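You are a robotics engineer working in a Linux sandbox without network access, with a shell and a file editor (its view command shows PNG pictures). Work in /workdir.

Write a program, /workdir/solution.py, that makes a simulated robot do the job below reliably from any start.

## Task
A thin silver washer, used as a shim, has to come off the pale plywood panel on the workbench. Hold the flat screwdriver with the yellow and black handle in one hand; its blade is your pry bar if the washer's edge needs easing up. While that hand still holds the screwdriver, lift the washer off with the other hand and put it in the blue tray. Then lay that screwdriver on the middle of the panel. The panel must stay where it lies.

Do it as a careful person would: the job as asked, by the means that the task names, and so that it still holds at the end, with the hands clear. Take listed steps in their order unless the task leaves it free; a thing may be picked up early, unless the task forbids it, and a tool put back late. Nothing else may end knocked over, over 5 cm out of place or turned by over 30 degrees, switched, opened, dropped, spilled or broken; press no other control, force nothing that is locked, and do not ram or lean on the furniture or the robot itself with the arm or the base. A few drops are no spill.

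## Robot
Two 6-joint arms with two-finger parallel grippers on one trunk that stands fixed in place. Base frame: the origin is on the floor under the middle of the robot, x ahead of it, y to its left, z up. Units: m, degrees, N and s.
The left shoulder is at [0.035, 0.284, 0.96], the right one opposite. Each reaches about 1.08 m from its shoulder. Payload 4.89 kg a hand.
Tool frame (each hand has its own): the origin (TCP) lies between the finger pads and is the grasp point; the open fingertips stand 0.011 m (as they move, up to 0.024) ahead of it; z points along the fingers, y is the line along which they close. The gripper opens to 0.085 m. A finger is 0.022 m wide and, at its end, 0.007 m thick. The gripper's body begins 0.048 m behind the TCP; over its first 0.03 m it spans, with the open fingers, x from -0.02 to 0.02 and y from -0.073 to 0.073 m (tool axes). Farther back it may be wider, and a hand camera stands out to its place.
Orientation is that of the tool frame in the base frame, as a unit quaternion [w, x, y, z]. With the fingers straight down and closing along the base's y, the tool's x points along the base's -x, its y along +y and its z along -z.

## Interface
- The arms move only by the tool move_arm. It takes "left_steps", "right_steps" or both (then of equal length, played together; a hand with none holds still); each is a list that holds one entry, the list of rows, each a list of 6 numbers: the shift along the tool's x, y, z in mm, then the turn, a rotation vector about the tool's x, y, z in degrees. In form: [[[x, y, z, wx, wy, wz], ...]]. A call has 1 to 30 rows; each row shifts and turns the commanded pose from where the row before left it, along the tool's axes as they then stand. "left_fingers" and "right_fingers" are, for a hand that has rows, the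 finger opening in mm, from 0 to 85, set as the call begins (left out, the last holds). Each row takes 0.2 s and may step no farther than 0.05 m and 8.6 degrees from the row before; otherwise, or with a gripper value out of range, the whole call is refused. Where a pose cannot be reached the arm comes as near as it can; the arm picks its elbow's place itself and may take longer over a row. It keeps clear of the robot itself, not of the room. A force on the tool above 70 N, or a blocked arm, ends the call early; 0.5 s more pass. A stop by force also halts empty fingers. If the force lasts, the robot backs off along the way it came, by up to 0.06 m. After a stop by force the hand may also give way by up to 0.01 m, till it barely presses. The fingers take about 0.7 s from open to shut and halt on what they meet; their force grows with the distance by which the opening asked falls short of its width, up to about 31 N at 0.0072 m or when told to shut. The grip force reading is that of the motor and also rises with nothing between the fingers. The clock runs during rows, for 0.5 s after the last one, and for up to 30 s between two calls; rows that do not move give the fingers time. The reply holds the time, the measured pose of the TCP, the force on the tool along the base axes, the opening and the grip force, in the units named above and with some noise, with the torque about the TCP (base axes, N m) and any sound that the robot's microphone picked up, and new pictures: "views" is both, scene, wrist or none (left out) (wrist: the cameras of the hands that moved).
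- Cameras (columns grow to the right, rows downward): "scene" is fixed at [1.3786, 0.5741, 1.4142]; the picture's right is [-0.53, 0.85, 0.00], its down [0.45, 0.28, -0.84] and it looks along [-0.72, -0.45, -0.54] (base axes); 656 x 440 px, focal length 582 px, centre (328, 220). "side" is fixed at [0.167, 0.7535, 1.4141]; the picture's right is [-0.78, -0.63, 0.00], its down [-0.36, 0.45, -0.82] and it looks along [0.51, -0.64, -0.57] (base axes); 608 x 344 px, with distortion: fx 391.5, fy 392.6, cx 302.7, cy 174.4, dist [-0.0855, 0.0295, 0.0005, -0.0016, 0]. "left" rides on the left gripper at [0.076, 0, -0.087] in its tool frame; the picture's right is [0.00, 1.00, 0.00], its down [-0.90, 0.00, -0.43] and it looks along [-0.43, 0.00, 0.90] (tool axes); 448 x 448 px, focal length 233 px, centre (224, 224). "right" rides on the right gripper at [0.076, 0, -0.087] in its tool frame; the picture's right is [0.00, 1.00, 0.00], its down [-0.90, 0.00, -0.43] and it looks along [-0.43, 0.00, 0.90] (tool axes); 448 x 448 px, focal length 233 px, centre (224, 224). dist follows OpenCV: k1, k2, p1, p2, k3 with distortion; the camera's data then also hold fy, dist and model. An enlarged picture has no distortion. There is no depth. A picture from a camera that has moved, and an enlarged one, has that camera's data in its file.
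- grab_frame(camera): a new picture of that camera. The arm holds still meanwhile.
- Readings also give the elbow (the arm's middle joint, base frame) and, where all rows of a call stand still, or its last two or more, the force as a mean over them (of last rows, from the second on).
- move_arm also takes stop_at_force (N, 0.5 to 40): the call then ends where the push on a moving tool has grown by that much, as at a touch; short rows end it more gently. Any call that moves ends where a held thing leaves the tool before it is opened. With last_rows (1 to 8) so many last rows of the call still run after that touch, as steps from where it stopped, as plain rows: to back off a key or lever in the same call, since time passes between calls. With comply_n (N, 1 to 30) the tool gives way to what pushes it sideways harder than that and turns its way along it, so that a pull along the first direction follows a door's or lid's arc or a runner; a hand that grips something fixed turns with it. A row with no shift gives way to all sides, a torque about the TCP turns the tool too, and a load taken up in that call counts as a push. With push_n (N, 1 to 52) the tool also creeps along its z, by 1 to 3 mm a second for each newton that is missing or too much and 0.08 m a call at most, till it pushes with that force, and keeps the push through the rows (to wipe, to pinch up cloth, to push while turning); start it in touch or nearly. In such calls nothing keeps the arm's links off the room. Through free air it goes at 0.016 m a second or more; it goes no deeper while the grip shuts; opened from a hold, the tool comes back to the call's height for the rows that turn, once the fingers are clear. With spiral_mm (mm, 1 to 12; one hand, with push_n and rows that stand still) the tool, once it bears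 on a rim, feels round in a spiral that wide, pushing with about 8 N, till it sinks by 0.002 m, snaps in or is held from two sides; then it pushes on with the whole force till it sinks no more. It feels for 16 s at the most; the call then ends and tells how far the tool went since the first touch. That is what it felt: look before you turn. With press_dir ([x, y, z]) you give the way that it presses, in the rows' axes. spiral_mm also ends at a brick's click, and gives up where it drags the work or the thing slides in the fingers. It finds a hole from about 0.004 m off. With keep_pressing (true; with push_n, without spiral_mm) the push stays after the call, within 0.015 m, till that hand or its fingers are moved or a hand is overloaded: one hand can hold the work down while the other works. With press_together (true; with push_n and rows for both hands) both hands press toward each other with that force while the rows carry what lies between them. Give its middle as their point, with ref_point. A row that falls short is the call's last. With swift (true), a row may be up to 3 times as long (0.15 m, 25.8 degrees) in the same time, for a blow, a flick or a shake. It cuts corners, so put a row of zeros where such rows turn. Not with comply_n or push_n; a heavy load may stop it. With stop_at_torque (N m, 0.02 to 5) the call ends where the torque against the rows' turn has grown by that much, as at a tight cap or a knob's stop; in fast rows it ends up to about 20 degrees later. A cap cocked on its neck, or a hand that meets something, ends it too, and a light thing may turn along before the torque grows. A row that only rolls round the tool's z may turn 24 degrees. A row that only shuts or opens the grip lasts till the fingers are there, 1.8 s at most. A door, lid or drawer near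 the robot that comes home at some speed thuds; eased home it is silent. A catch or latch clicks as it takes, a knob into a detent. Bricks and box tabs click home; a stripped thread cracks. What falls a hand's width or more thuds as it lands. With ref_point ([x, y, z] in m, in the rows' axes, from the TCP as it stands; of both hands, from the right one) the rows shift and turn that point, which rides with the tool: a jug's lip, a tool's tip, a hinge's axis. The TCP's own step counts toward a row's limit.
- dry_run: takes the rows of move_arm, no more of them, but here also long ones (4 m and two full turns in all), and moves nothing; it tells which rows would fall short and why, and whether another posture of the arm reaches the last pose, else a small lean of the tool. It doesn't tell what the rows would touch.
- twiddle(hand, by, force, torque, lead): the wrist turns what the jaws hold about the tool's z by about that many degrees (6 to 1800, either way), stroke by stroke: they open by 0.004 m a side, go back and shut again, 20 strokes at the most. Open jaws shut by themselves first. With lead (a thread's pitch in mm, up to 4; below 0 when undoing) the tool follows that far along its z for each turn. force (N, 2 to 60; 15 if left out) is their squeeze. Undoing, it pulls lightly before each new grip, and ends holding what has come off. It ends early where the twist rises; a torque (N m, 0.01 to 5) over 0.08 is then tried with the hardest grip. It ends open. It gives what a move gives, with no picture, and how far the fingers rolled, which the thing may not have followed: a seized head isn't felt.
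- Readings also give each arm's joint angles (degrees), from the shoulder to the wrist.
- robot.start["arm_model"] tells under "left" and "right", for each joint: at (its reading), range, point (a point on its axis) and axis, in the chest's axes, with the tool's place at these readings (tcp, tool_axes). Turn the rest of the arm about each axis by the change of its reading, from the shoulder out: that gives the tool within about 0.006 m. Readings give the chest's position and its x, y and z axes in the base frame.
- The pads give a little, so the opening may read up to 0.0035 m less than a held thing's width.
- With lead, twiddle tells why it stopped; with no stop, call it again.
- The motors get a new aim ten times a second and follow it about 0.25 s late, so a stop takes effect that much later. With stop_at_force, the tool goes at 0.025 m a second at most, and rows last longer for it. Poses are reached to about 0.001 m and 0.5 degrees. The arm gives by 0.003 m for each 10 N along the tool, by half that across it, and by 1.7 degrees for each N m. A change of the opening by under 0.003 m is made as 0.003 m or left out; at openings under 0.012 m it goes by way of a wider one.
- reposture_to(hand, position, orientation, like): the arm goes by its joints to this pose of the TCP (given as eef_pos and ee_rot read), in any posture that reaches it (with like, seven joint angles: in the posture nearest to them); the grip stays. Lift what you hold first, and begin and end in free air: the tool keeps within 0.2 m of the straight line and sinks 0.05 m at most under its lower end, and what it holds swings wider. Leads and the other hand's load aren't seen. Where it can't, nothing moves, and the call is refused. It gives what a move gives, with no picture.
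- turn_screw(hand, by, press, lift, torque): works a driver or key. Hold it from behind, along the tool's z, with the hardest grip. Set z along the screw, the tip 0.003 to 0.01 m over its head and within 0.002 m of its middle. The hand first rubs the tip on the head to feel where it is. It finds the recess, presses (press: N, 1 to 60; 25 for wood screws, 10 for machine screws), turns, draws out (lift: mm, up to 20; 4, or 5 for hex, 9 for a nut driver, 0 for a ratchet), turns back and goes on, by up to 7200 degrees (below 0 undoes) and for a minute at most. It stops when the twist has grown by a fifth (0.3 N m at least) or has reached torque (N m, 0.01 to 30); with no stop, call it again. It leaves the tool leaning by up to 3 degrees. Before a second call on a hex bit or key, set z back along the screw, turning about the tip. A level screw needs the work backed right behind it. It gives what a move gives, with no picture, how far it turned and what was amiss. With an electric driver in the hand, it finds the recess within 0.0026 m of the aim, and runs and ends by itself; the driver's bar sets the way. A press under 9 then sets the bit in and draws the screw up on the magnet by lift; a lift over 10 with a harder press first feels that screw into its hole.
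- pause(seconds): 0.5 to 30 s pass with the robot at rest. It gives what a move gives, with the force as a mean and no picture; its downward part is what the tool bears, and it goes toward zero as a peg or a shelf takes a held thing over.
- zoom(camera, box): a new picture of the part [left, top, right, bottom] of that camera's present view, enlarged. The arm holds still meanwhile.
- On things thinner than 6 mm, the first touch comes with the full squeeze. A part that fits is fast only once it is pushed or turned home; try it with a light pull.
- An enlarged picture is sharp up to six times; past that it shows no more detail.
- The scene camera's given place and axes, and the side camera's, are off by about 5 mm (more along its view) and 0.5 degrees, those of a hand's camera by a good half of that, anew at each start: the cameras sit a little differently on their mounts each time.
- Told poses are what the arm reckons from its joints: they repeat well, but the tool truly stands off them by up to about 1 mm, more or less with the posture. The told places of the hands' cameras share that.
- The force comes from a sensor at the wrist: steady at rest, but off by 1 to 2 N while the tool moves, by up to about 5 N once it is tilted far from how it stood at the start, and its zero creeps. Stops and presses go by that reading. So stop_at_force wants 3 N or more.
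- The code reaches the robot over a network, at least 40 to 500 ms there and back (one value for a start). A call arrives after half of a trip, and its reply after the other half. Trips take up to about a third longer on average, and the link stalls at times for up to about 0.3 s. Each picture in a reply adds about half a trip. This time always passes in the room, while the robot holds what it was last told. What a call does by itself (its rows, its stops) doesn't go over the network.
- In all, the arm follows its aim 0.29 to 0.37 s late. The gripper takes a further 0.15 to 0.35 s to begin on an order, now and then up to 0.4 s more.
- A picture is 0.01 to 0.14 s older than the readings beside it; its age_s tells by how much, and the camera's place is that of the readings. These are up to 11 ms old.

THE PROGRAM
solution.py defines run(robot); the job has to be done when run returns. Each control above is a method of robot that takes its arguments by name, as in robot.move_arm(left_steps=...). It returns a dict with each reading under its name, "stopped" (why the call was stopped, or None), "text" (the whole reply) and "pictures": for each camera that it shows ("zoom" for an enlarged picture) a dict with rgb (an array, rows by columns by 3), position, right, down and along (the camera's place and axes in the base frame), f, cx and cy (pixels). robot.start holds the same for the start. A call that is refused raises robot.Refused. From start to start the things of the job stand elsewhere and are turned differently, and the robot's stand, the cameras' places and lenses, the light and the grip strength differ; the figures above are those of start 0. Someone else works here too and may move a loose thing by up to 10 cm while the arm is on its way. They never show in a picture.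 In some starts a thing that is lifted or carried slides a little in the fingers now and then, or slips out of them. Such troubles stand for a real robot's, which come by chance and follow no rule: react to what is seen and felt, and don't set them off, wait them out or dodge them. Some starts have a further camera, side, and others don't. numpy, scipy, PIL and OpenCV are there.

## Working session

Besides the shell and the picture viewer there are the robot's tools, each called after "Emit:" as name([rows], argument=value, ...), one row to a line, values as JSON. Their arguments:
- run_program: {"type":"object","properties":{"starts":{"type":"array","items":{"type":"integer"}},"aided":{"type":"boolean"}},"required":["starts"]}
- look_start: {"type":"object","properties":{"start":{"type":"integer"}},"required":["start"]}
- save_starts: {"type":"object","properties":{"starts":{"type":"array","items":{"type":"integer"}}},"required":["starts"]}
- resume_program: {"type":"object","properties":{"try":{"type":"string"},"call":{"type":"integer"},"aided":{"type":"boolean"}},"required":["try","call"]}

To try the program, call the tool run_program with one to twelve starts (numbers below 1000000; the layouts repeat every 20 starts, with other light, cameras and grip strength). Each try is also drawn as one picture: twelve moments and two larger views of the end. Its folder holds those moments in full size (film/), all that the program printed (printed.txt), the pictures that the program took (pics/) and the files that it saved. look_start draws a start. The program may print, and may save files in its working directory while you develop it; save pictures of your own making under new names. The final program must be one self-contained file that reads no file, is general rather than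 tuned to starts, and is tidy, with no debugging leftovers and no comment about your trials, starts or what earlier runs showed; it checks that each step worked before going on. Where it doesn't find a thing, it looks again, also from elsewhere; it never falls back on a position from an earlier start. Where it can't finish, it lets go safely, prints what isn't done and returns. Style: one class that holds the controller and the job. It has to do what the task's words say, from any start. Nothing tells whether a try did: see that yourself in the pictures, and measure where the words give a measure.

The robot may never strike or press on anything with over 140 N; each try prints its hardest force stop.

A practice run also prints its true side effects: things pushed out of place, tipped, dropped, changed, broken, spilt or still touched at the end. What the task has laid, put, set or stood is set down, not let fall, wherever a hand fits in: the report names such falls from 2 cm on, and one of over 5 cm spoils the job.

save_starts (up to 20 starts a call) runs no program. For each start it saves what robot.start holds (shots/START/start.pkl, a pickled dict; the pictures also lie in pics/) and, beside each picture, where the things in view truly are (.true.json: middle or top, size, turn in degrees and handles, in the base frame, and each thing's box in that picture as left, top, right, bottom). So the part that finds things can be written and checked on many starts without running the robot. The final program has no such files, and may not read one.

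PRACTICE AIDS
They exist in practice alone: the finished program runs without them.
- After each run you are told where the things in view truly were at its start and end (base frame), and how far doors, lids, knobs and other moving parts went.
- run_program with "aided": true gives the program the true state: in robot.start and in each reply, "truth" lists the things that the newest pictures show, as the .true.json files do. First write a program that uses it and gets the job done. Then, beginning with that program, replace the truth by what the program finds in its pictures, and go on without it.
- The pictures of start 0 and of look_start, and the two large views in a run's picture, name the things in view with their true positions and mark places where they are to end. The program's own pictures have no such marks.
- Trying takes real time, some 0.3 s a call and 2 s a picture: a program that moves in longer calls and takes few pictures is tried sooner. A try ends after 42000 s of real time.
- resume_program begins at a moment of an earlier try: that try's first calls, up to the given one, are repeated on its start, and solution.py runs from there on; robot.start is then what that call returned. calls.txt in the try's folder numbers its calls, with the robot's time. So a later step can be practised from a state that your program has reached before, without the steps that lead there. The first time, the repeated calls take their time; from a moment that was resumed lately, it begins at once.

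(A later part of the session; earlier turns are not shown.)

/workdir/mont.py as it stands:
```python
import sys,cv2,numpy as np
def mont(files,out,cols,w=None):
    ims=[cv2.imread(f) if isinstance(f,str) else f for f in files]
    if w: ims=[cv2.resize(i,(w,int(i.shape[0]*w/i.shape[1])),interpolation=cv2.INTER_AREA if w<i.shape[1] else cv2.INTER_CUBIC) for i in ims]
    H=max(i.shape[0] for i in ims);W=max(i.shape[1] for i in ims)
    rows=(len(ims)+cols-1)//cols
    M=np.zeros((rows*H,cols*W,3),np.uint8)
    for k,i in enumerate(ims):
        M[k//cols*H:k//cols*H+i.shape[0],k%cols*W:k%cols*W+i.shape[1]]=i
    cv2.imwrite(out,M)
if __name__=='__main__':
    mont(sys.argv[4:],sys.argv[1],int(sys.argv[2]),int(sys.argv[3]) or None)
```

```bash
cd /workdir; ls runs/002_start0 runs/002_start0/pics; cut -c1-170 runs/002_start0/printed.txt | head -70; cat runs/002_start0/calls.txt | cut -c1-150 | head
```

```text
runs/002_start0:
calls.txt
film
film.png
pics
printed.txt
solution.py

runs/002_start0/pics:
000_left.json
000_left.png
000_right.json
000_right.png
000_scene.json
000_scene.png
000_side.json
000_side.png
001_left.json
001_left.png
002_right.json
002_right.png
004_left.json
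004_left.png
005_left.json
005_left.png
008_left.json
008_left.png
009_left.json
009_left.png
009_scene.json
009_scene.png
039_right.json
039_right.png
040_right.json
040_right.png
042_right.json
042_right.png
043_right.json
043_right.png
045_right.json
045_right.png
045_scene.json
045_scene.png
046_zoom.json
046_zoom.png
[{'name': 'flat screwdriver', 'centre': [0.701, 0.473, 0.765], 'size': [0.214, 0.034, 0.031], 'yaw': 88.0, 'tilt': 0, 'foot_top_z': [0.75, 0.781], 'handles': [[0.699, 0.4
2.5 left [0.6996, 0.4132, 0.9999] [0.0, 0.0, 1.0, -0.001] F [0.3, -0.2, 1.1] M [0.01, 0.04, -0.01] w 0.0853 0.1 None
5.5 right [0.7591, -0.1149, 1.1195] [-0.001, 0.0, 1.0, -0.001] F [-0.8, 0.0, -0.7] M [-0.02, -0.12, 0.01] w 0.0853 0.0 None
8.4 left [0.7002, 0.4134, 0.8703] [0.002, -0.695, 0.719, 0.001] F [-0.2, 0.7, 0.8] M [-0.1, -0.03, 0.0] w 0.0853 0.0 None
9.8 left [0.6991, 0.4126, 0.79] [-0.002, -0.695, 0.719, 0.002] F [-0.2, 0.3, 0.8] M [-0.04, -0.03, 0.0] w 0.0551 0.2 None
10.8 left [0.6987, 0.4126, 0.7761] [0.0, -0.695, 0.719, -0.002] F [-0.2, -0.4, 1.1] M [0.07, -0.03, 0.0] w 0.0551 0.0 None
12.7 left [0.6986, 0.4124, 0.7761] [0.0, -0.695, 0.719, -0.003] F [-0.4, -0.7, 1.2] M [0.04, -0.06, 0.0] w 0.0336 31.5 None
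13.9 left [0.6988, 0.4139, 0.81] [0.0, -0.695, 0.719, -0.002] F [0.3, 0.2, -1.0] M [-0.05, 0.05, -0.02] w 0.0336 30.6 None
time: 13.9
left_eef_pos: [0.6988, 0.4139, 0.81]
left_ee_rot: [0.0, -0.695, 0.719, -0.002]
left_ft_force: [0.3, 0.2, -1.0]
left_moment: [-0.05, 0.05, -0.02]
left_grip_width: 0.0336
left_gripper_force: 30.6
left_joint angles: [-11.6, 33.3, 0.0, 98.9, 132.4, 89.9, 76.4]
left_elbow: [0.2898, 0.4598, 1.3149]
right_eef_pos: [0.7592, -0.1152, 1.1193]
right_ee_rot: [0.0, 0.0, 1.0, 0.0]
right_ft_force: [-0.9, -0.7, -0.5]
right_moment: [0.08, -0.12, 0.0]
right_grip_width: 0.0853
right_gripper_force: 0.0
right_joint angles: [13.4, 38.6, 0.0, 41.3, 79.8, 90.0, 13.4]
right_elbow: [0.3162, -0.352, 1.2919]
left joints allow a turn about the tool's z of: [250.0, -90.0]
chest position: [0.0, -0.0, 0.96]
chest axes: [[1.0, 0.0, 0.0], [0.0, 1.0, 0.0], [0.0, 0.0, 1.0]]
17.5 right [0.7603, -0.0644, 0.8006] [0.0, 0.0, 1.0, 0.0] F [0.3, -0.2, -0.8] M [0.02, 0.05, 0.02] w 0.0853 0.1 None
21.8 right [0.7608, -0.0644, 0.7716] [0.0, 0.0, 1.0, 0.0] F [-0.5, -0.4, 0.6] M [0.04, -0.03, 0.03] w 0.0853 0.3 stopped in row 18 (right hand): the force on the tool cha
['time: 21.8', 'left_eef_pos: [0.6989, 0.4137, 0.81]']
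22.8 right [0.7608, -0.0644, 0.7716] [0.0, 0.0, 1.0, 0.0] F [-0.3, -0.3, -0.2] M [0.04, -0.03, 0.03] w 0.0853 0.2 None
24.3 right [0.7595, -0.0649, 0.7998] [0.001, 0.0, 1.0, 0.0] F [-1.2, 0.4, -0.7] M [-0.07, -0.17, 0.01] w 0.06 0.1 None
27.4 right [0.7594, -0.0653, 0.7796] [0.0, 0.0, 1.0, 0.0] F [0.1, -0.9, 1.1] M [0.11, 0.02, 0.02] w 0.06 0.0 stopped in row 13 (right hand): the force on the tool changed
['time: 27.4', 'left_eef_pos: [0.6989, 0.4137, 0.81]']
28.5 right [0.7594, -0.0653, 0.7796] [0.001, 0.0, 1.0, 0.0] F [-0.1, -0.9, 0.6] M [0.11, -0.01, 0.02] w 0.06 0.3 None
30.0 right [0.7605, -0.0647, 0.7997] [0.001, 0.0, 1.0, 0.0] F [-0.1, -1.9, -0.5] M [0.26, -0.02, 0.01] w 0.0452 0.1 None
32.7 right [0.7602, -0.0651, 0.7827] [-0.003, -0.001, 1.0, -0.002] F [0.3, -0.2, 1.4] M [0.02, 0.05, 0.03] w 0.0452 0.0 stopped in row 11 (right hand): the force on the t
['time: 32.7', 'left_eef_pos: [0.6989, 0.4137, 0.8099]']
33.8 right [0.7602, -0.065, 0.7827] [-0.003, 0.0, 1.0, -0.003] F [0.4, -0.2, 0.7] M [0.02, 0.05, 0.03] w 0.0452 0.2 None
35.3 right [0.76, -0.065, 0.8004] [-0.002, -0.001, 1.0, 0.004] F [-0.1, 0.1, -1.2] M [-0.01, -0.01, 0.0] w 0.036 0.1 None
38.0 right [0.7604, -0.0648, 0.7838] [0.001, -0.001, 1.0, 0.0] F [-0.3, -0.4, 0.7] M [0.05, -0.04, 0.03] w 0.036 0.0 stopped in row 11 (right hand): the force on the tool
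['time: 38.0', 'left_eef_pos: [0.6989, 0.4137, 0.8099]']
39.1 right [0.7603, -0.0648, 0.7839] [0.001, -0.001, 1.0, 0.0] F [-0.4, -0.5, 0.1] M [0.06, -0.03, 0.03] w 0.036 0.1 None
40.6 right [0.7592, -0.0655, 0.7993] [0.001, -0.001, 1.0, 0.0] F [-0.6, -0.2, -0.3] M [0.02, -0.08, 0.01] w 0.0299 0.0 None
43.4 right [0.7599, -0.0653, 0.7843] [0.001, -0.001, 1.0, 0.0] F [0.3, 0.6, -0.1] M [-0.1, 0.03, 0.03] w 0.0299 0.0 stopped in row 11 (right hand): the force on the tool 
['time: 43.4', 'left_eef_pos: [0.6989, 0.4137, 0.8099]']
44.4 right [0.7599, -0.0653, 0.7843] [0.001, -0.001, 1.0, 0.0] F [0.1, 0.1, -0.6] M [-0.03, 0.02, 0.03] w 0.0299 0.3 None
45.9 right [0.7597, -0.0654, 0.7997] [0.001, 0.004, 1.0, 0.0] F [0.1, 0.2, -1.0] M [-0.03, 0.03, 0.0] w 0.0241 0.1 None
48.6 right [0.76, -0.065, 0.7849] [-0.001, 0.003, 1.0, 0.0] F [-0.8, -0.6, 1.2] M [0.07, -0.06, 0.02] w 0.0241 0.1 stopped in row 11 (right hand): the force on the tool c
['time: 48.6', 'left_eef_pos: [0.699, 0.4137, 0.8099]']
49.7 right [0.7601, -0.065, 0.785] [-0.002, 0.003, 1.0, 0.0] F [-0.8, -0.3, 0.0] M [0.04, -0.1, 0.03] w 0.0241 0.1 None
51.2 right [0.7599, -0.065, 0.8002] [-0.002, -0.002, 1.0, 0.0] F [-0.4, -0.3, -0.5] M [0.04, -0.06, -0.01] w 0.0 24.1 None
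53.9 right [0.7601, -0.0651, 0.7846] [-0.002, -0.002, 1.0, 0.0] F [-0.2, 0.2, 0.4] M [-0.05, -0.03, 0.02] w 0.0 20.8 stopped in row 11 (right hand): the force on the tool
['time: 53.9', 'left_eef_pos: [0.6989, 0.4137, 0.81]']
55.0 right [0.7601, -0.0651, 0.7846] [-0.002, -0.002, 1.0, 0.0] F [-0.1, 0.3, 0.0] M [-0.06, -0.04, 0.03] w 0.0 24.1 None
56.8 right [0.7592, -0.0649, 0.8197] [0.002, 0.002, 1.0, 0.002] F [-0.2, -0.4, -0.7] M [0.05, -0.03, 0.01] w 0.0853 0.0 None
58.5 right [0.8306, -0.1798, 0.8804] [0.0, 0.002, 1.0, 0.001] F [-0.3, -0.2, -0.4] M [0.01, -0.03, 0.01] w 0.0853 0.0 None
60.5 right [0.8297, -0.1803, 0.8003] [0.0, -0.004, 1.0, -0.003] F [-0.7, -0.5, -0.3] M [0.07, -0.09, 0.03] w 0.038 0.0 None
63.6 right [0.8297, -0.1801, 0.7836] [-0.002, 0.001, 1.0, 0.0] F [-0.8, -0.7, 0.1] M [0.07, -0.13, 0.03] w 0.038 0.0 stopped in row 12 (right hand): the force on the tool
65.7 right [0.8296, -0.18, 0.7848] [-0.002, 0.001, 1.0, 0.0] F [-2.0, -0.5, 2.4] M [0.03, -0.21, 0.02] w 0.0241 30.0 None
67.9 right [0.8292, -0.18, 0.8132] [0.001, 0.001, 1.0, 0.003] F [0.4, -0.5, -1.2] M [0.07, 0.06, -0.01] w 0.0241 31.0 None
time: 67.9
left_eef_pos: [0.6989, 0.4137, 0.8099]
left_ee_rot: [0.001, -0.695, 0.719, 0.001]
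left_ft_force: [0.3, -0.1, -0.4]
left_moment: [-0.05, 0.06, -0.03]
left_grip_width: 0.0331
left_gripper_force: 30.6
left_joint angles: [-11.5, 33.4, 0.0, 98.8, 132.2, 90.1, 76.5]
1 2.5 s move_arm
2 5.5 s move_arm
3 8.4 s move_arm
4 9.8 s move_arm
5 10.8 s move_arm
6 12.7 s move_arm
7 13.9 s move_arm
8 17.5 s move_arm
9 21.8 s move_arm
10 22.8 s pause
```

View /workdir/runs/002_start0/film.png

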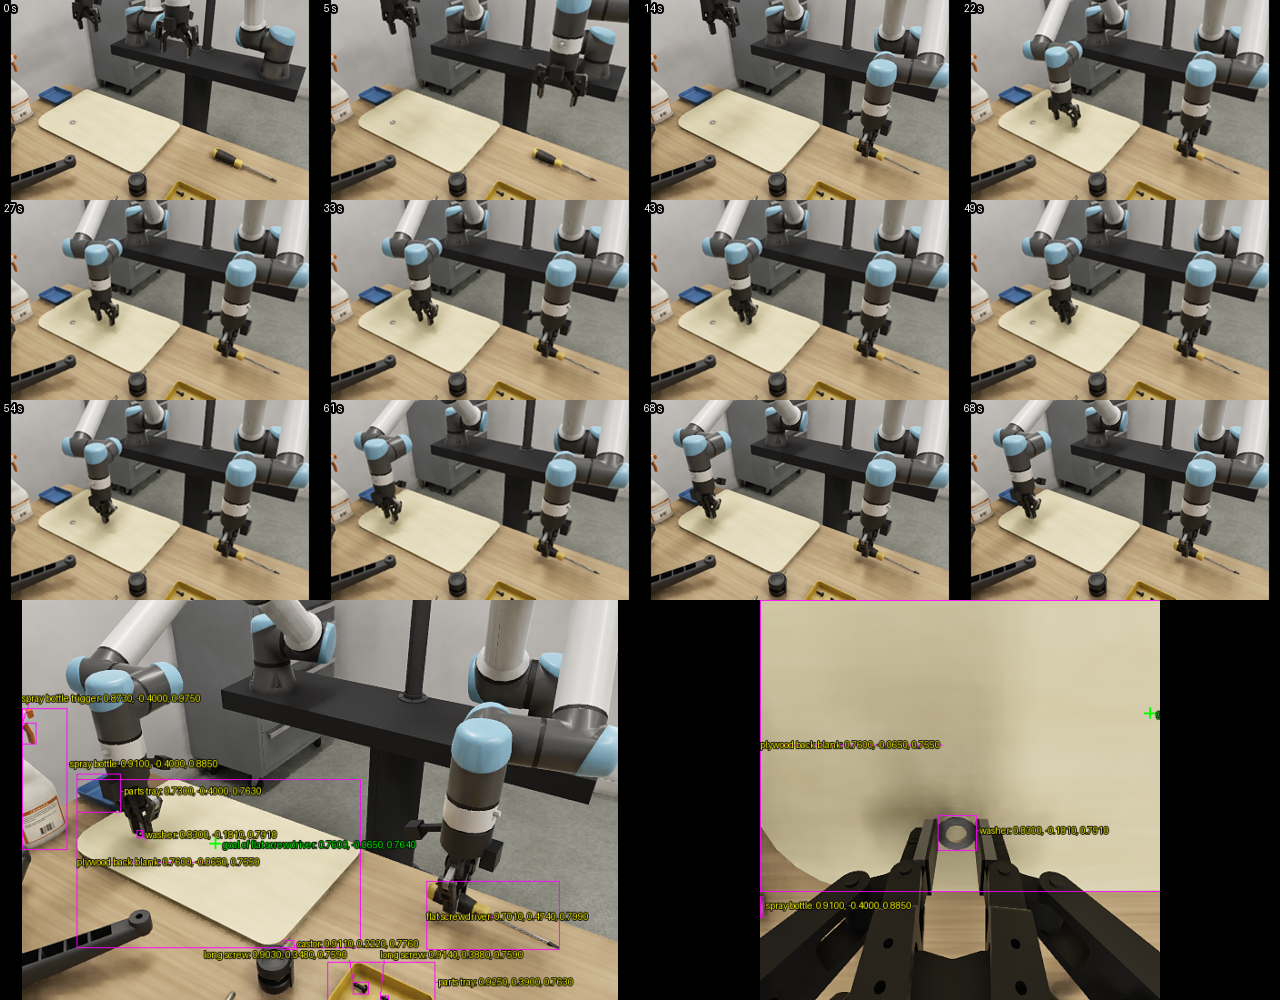

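```bash
cd /workdir; P=runs/002_start0/pics; python3 mont.py v/a.png 4 448 $P/00[1-9]_{left,right}.png $P/0[34]*_right.png $P/046_zoom.png 2>&1 | tail -1; ls $P/046*; cat $P/046_zoom.json; python3 -c "
import cv2;print(cv2.imread('$P/046_zoom.png').shape)"
```

```text
runs/002_start0/pics/046_zoom.json
runs/002_start0/pics/046_zoom.png
{"position": [0.753, -0.1814, 0.8993], "right": [0.0006, 1.0, 0.0053], "down": [0.9017, -0.0028, 0.4323], "along": [0.4323, 0.0046, -0.9017], "f": 696.2, "cx": 224.0, "cy": 161.3, "age_s": 0.046}(448, 448, 3)
```

View /workdir/v/a.png

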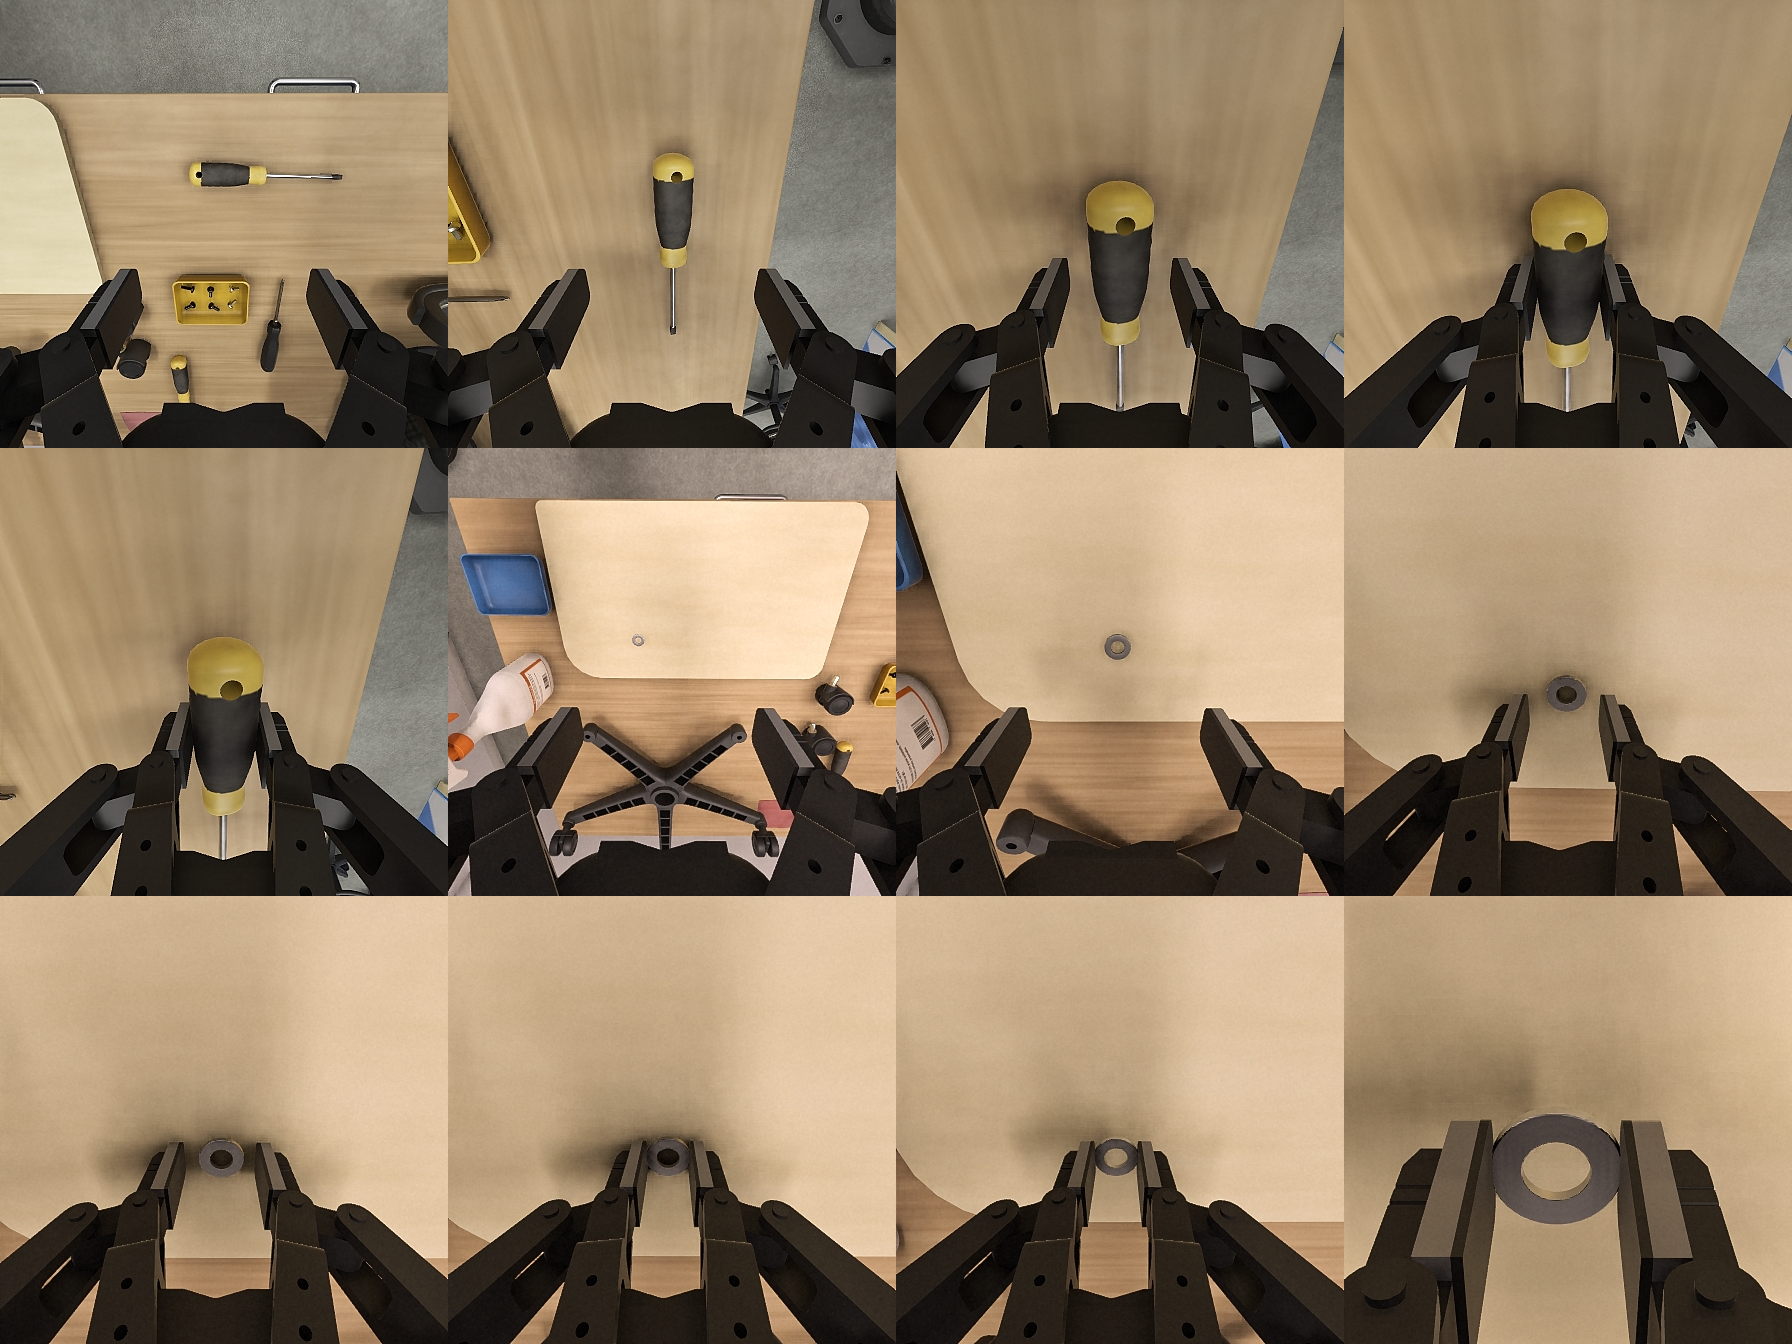

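```bash
cd /workdir; cat > lib.py <<'E'
import json,glob,pickle,cv2,numpy as np
from scipy.spatial.transform import Rotation as Rot
from mont import mont
def start(s): return pickle.load(open(f'shots/{s}/start.pkl','rb'))
def truth(s):
    T={}
    for f in glob.glob(f'shots/{s}/pics/*.true.json'):
        for t in json.load(open(f))['things']:
            if t['name']=='parts tray' and t['centre'][1]>0: continue
            T[t['name']]=t
    return T
def load(f):
    p=json.load(open(f.replace('.png','.json')))
    p={k:(np.array(v) if isinstance(v,list) else v) for k,v in p.items()}
    p['rgb']=cv2.imread(f)[:,:,::-1].copy(); return p
def project(p,X):
    d=X-p['position']; z=d@p['along']; z=np.maximum(z,1e-3); a=d@p['right']/z; b=d@p['down']/z
    if 'dist' in p:
        k1,k2,p1,p2,k3=p['dist']; r=a*a+b*b; g=1+r*(k1+r*(k2+r*k3))
        a,b=a*g+2*p1*a*b+p2*(r+2*a*a), b*g+p1*(r+2*b*b)+2*p2*a*b
    return p['cx']+p['f']*a, p['cy']+p.get('fy',p['f'])*b
def plan(p,z,c,half,res,yaw=0):
    xs=np.arange(-half[0],half[0],res); ys=np.arange(-half[1],half[1],res)
    A,B=np.meshgrid(xs,ys,indexing='ij'); t=np.radians(yaw)
    X=np.dstack([c[0]+A*np.cos(t)-B*np.sin(t),c[1]+A*np.sin(t)+B*np.cos(t),A*0+z])
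    u,v=project(p,X)
    return cv2.remap(p['rgb'],(u-.5).astype(np.float32),(v-.5).astype(np.float32),cv2.INTER_LINEAR)
E
cat > t1.py <<'E'
from lib import *
ims=[]
for s in range(20):
    st=start(s)
    for h in ('left','right'):
        p=st['pictures'][h]; t=np.array(st[h+'_eef_pos'])
        q=st[h+'_ee_rot']; R=Rot.from_quat([q[1],q[2],q[3],q[0]])
        im=cv2.resize(p['rgb'][240:310,100:348,::-1],None,fx=2,fy=2,interpolation=cv2.INTER_CUBIC)
        for sy in (-1,1):
            for sx in (-1,1):
              for dy in (0,0.007):
                u,v=project(p,t+R.apply([sx*0.011,sy*(0.0426+dy),0.0106]))
                cv2.circle(im,(int((u-100)*2),int((v-240)*2)),2,(0,0,255),-1)
        ims.append(im)
        if s<6: print(s,h,R.inv().apply(p['position']-t).round(4),R.inv().apply(p['along']).round(3),p['f'])
mont(ims,'v/a.png',4)
ims=[]
for f in ('001_left','004_left'):
    p=load(f'runs/002_start0/pics/{f}.png')
    im=plan(p,0.7655,[0.701,0.473],[0.04,0.13],0.00025,yaw=-2)[:,:,::-1].copy()
    for k in range(-12,13): cv2.line(im,(520+k*40,0),(520+k*40,20 if k else 60),(0,0,255))
    for k in range(-3,4): cv2.line(im,(0,160+k*40),(20,160+k*40),(0,0,255))
    ims.append(im)
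mont(ims,'v/b.png',1)
E
python3 t1.py
```

```text
0 left [ 0.0771  0.0005 -0.0863] [-0.43   0.001  0.903] 233.1
0 right [ 0.0763 -0.0011 -0.0864] [-0.43   0.002  0.903] 233.1
1 left [ 0.0771  0.0005 -0.0865] [-0.43  -0.     0.903] 233.1
1 right [ 0.076  -0.0009 -0.0866] [-0.43  -0.     0.903] 233.1
2 left [ 0.0776  0.0003 -0.0866] [-0.43   0.     0.903] 233.1
2 right [ 0.076  -0.001  -0.0865] [-0.43   0.001  0.903] 233.1
3 left [ 0.0772  0.0003 -0.0866] [-0.43   0.     0.903] 233.1
3 right [ 0.0761 -0.0011 -0.0863] [-0.43  -0.     0.903] 233.1
4 left [ 0.0774  0.0005 -0.0868] [-0.431  0.003  0.902] 233.1
4 right [ 0.076  -0.0012 -0.0862] [-0.43   0.003  0.903] 233.1
5 left [ 0.0775  0.0004 -0.0865] [-0.43  -0.001  0.903] 233.1
5 right [ 0.0762 -0.0012 -0.0866] [-0.43   0.     0.903] 233.1
```

View /workdir/v/a.png

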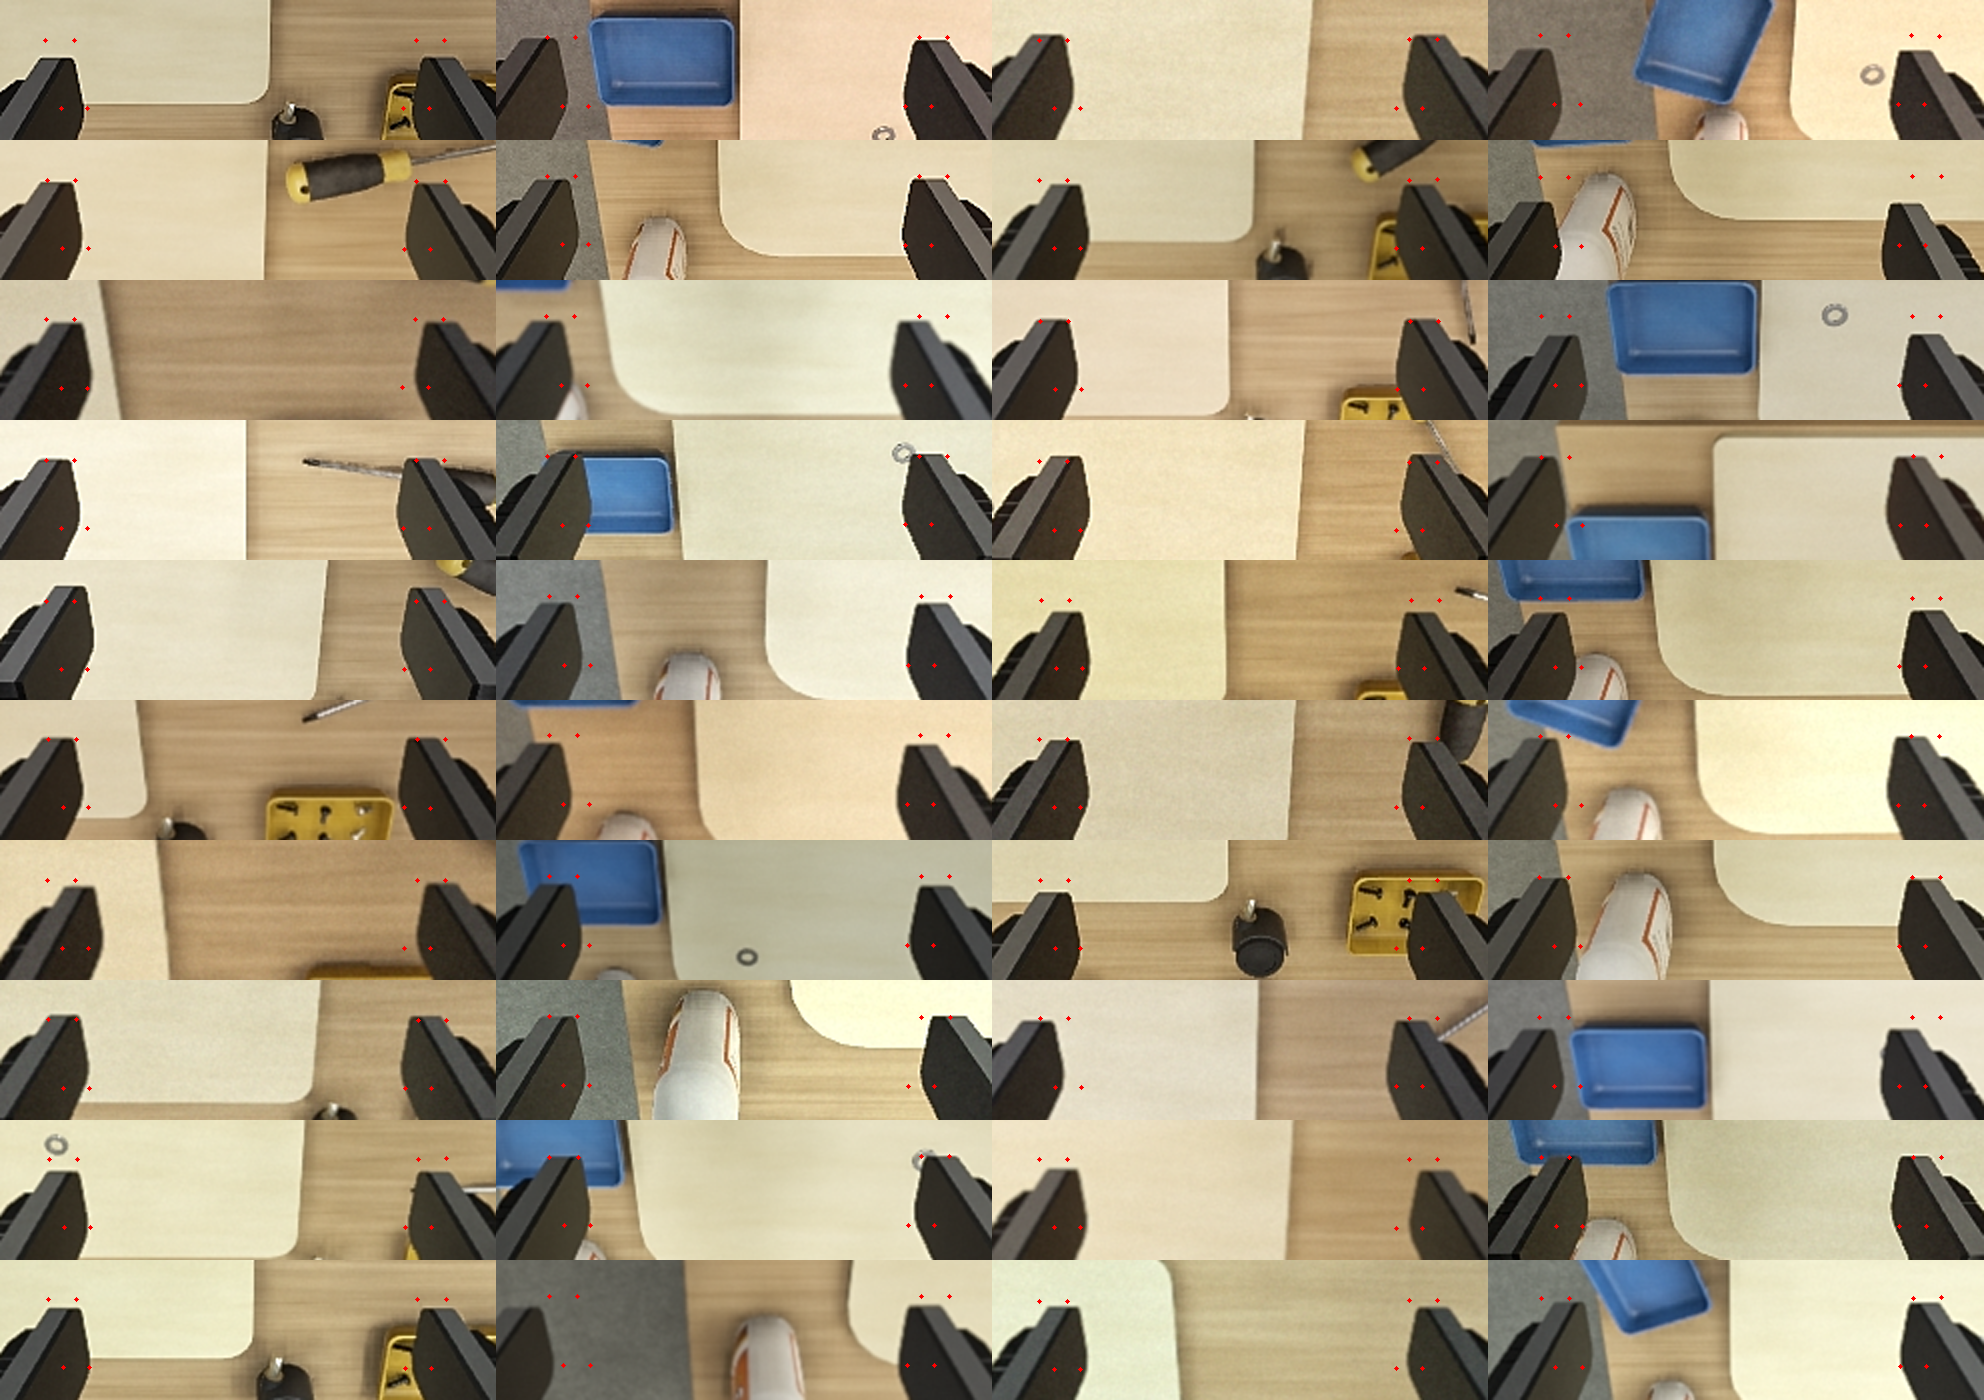

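View /workdir/v/b.png

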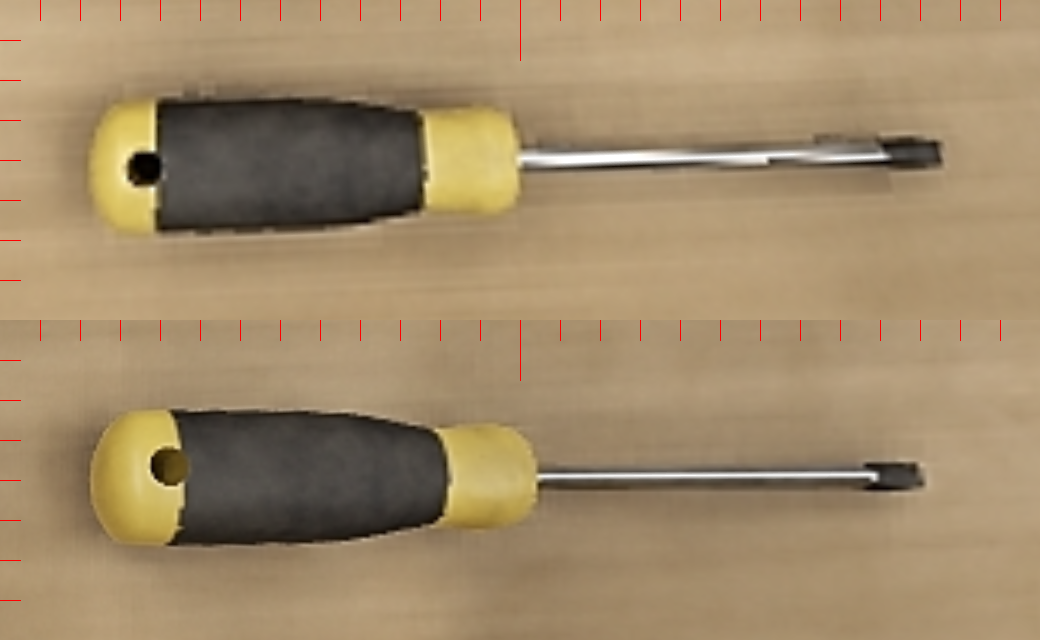

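```bash
cd /workdir; cat > t2.py <<'E'
from lib import *
ims=[]
for s in range(20):
    st=start(s); T=truth(s); W=T['washer']['centre']
    for c in ('scene','side','left','right'):
        im=plan(st['pictures'][c],0.763,W,[0.04,0.04],0.0005)
        ims.append(im[:,:,::-1])
mont(ims,'v/a.png',12)
# colour statistics
for s in range(20):
    st=start(s); T=truth(s); P=np.array(T['plywood back blank']['centre']); S=T['flat screwdriver']
    a=np.radians(S['yaw']); d=np.array([np.cos(a),np.sin(a),0]); C=np.array(S['centre'])
    for c in ('scene','left','right'):
        p=st['pictures'][c]
        def col(X,h=0.003):
            return np.median(plan(p,X[2],X,[h,h],0.001).reshape(-1,3),0).astype(int)
        print(s,c,'panel',col(P+[-.08,0.1 if c=='left' else -0.1,0.006],.02),'bench',col(P+[-0.1,0.32 if c!='right' else -0.29,-0.005],.01),'collar',col(C-0.012*d+[0,0,0.008]),'grip',col(C-0.06*d+[0,0,0.01]),'tray',col(np.array(T['parts tray']['centre']),0.02) if 'parts tray' in T else '')
E
python3 t2.py
```

```text
0 scene panel [213 206 178] bench [188 167 131] collar [213 195 116] grip [70 67 62] tray [ 64  99 144]
0 left panel [210 201 172] bench [172 148 113] collar [202 185 120] grip [68 65 61] tray [0 0 0]
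0 right panel [243 215 182] bench [157 120  87] collar [0 0 0] grip [0 0 0] tray [ 80 110 154]
1 scene panel [223 207 173] bench [195 164 123] collar [176 145  73] grip [85 76 69] tray [ 61  90 129]
1 left panel [235 224 192] bench [201 174 131] collar [223 201 113] grip [73 67 58] tray [0 0 0]
1 right panel [254 232 191] bench [211 169 123] collar [0 0 0] grip [0 0 0] tray [ 90 126 168]
2 scene panel [255 253 213] bench [200 167 117] collar [236 207 105] grip [75 67 58] tray [124 159 191]
2 left panel [231 217 186] bench [176 146 103] collar [206 180  92] grip [73 66 56] tray [0 0 0]
2 right panel [231 216 182] bench [134 107  75] collar [0 0 0] grip [0 0 0] tray [ 92 128 165]
3 scene panel [230 225 196] bench [195 175 130] collar [166 144 101] grip [67 60 48] tray [106 141 176]
3 left panel [224 214 182] bench [177 152 112] collar [170 147  73] grip [57 52 44] tray [0 0 0]
3 right panel [223 210 174] bench [156 129  90] collar [0 0 0] grip [0 0 0] tray [ 80 118 156]
4 scene panel [211 201 174] bench [199 175 145] collar [202 181 107] grip [60 56 57] tray [ 66 102 157]
4 left panel [209 198 170] bench [184 157 123] collar [182 155  81] grip [56 52 49] tray [0 0 0]
4 right panel [219 215 185] bench [114 100  87] collar [0 0 0] grip [0 0 0] tray [ 74 118 179]
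5 scene panel [227 218 191] bench [208 188 154] collar [147 119  59] grip [52 48 44] tray [ 72 108 154]
5 left panel [233 218 191] bench [207 179 141] collar [217 192 116] grip [79 73 68] tray [0 0 0]
5 right panel [209 201 177] bench [157 135 104] collar [0 0 0] grip [0 0 0] tray [ 71 109 152]
6 scene panel [252 239 205] bench [218 191 147] collar [232 209 147] grip [95 88 79] tray [135 166 203]
6 left panel [249 243 222] bench [219 198 159] collar [72 66 53] grip [25 23 23] tray [0 0 0]
6 right panel [233 229 200] bench [178 157 117] collar [0 0 0] grip [0 0 0] tray [ 90 140 190]
7 scene panel [236 230 193] bench [182 156 110] collar [185 157  71] grip [49 42 33] tray [239 239 229]
7 left panel [244 230 195] bench [180 148 101] collar [221 195 102] grip [74 66 56] tray [0 0 0]
7 right panel [57 46 38] bench [161 134  95] collar [0 0 0] grip [0 0 0] tray [ 84 124 162]
8 scene panel [203 197 174] bench [161 143 114] collar [140 122  71] grip [61 58 57] tray [ 53  84 126]
8 left panel [235 227 202] bench [184 160 124] collar [167 148 103] grip [71 68 64] tray [0 0 0]
8 right panel [246 241 217] bench [110 105 104] collar [0 0 0] grip [0 0 0] tray [ 70 107 161]
9 scene panel [205 201 167] bench [180 161 123] collar [174 155 103] grip [83 73 55] tray [110 137 168]
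9 left panel [231 221 174] bench [197 168 117] collar [227 204 111] grip [78 72 61] tray [0 0 0]
9 right panel [211 201 162] bench [155 128  90] collar [0 0 0] grip [0 0 0] tray [ 72 108 151]
10 scene panel [208 202 172] bench [197 178 141] collar [198 177  96] grip [67 64 57] tray [ 67 105 149]
10 left panel [218 204 172] bench [189 161 124] collar [191 164  88] grip [63 57 51] tray [0 0 0]
10 right panel [242 221 180] bench [139 110  78] collar [0 0 0] grip [0 0 0] tray [ 87 124 168]
11 scene panel [241 232 189] bench [208 181 131] collar [225 200 104] grip [70 65 56] tray [ 77 118 160]
11 left panel [218 207 176] bench [180 153 113] collar [80 76 71] grip [60 53 46] tray [0 0 0]
11 right panel [255 254 214] bench [158 130  95] collar [0 0 0] grip [0 0 0] tray [ 92 140 194]
12 scene panel [217 210 173] bench [194 171 130] collar [157 141  92] grip [76 73 67] tray [ 83 115 158]
12 left panel [230 213 174] bench [196 165 122] collar [190 161  84] grip [62 58 51] tray [0 0 0]
12 right panel [188 185 157] bench [131 114  85] collar [0 0 0] grip [0 0 0] tray [ 62  99 146]
13 scene panel [243 224 183] bench [221 191 140] collar [233 204 111] grip [88 79 67] tray [ 82 117 151]
13 left panel [220 211 176] bench [192 167 124] collar [199 178  97] grip [73 69 59] tray [0 0 0]
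13 right panel [221 213 180] bench [148 124  88] collar [0 0 0] grip [0 0 0] tray [ 78 115 155]
14 scene panel [226 215 185] bench [192 165 124] collar [198 175 133] grip [164 144 115] tray [ 74 105 142]
14 left panel [226 219 190] bench [186 164 126] collar [211 194 108] grip [75 71 66] tray [0 0 0]
14 right panel [255 255 219] bench [164 146 110] collar [0 0 0] grip [0 0 0] tray [ 93 138 186]
15 scene panel [235 226 198] bench [197 170 135] collar [229 208 130] grip [82 77 75] tray [ 85 122 175]
15 left panel [229 222 200] bench [178 154 123] collar [198 178 106] grip [69 65 63] tray [0 0 0]
15 right panel [232 224 201] bench [153 130 102] collar [0 0 0] grip [0 0 0] tray [ 77 118 173]
16 scene panel [230 230 199] bench [196 181 141] collar [126 102  43] grip [33 30 24] tray [ 84 131 182]
16 left panel [237 232 198] bench [188 165 123] collar [227 210 120] grip [79 77 70] tray [0 0 0]
16 right panel [221 213 179] bench [169 147 108] collar [0 0 0] grip [0 0 0] tray [ 82 128 174]
17 scene panel [244 238 212] bench [196 172 130] collar [199 178 118] grip [81 76 66] tray [ 95 140 188]
17 left panel [236 223 193] bench [182 154 111] collar [200 178  91] grip [70 63 54] tray [0 0 0]
17 right panel [214 210 177] bench [160 139  99] collar [0 0 0] grip [0 0 0] tray [ 81 124 163]
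18 scene panel [227 219 177] bench [214 192 145] collar [149 129  83] grip [86 84 76] tray [ 71 107 148]
18 left panel [224 221 184] bench [199 178 137] collar [229 214 127] grip [0 0 0] tray [0 0 0]
18 right panel [222 212 177] bench [158 137 104] collar [0 0 0] grip [0 0 0] tray [ 89 127 171]
19 scene panel [230 226 193] bench [203 185 146] collar [138 113  68] grip [28 23 17] tray [ 95 131 173]
19 left panel [234 238 207] bench [200 186 144] collar [220 212 124] grip [86 88 81] tray [0 0 0]
19 right panel [241 238 206] bench [149 130  97] collar [0 0 0] grip [0 0 0] tray [ 80 127 181]
```

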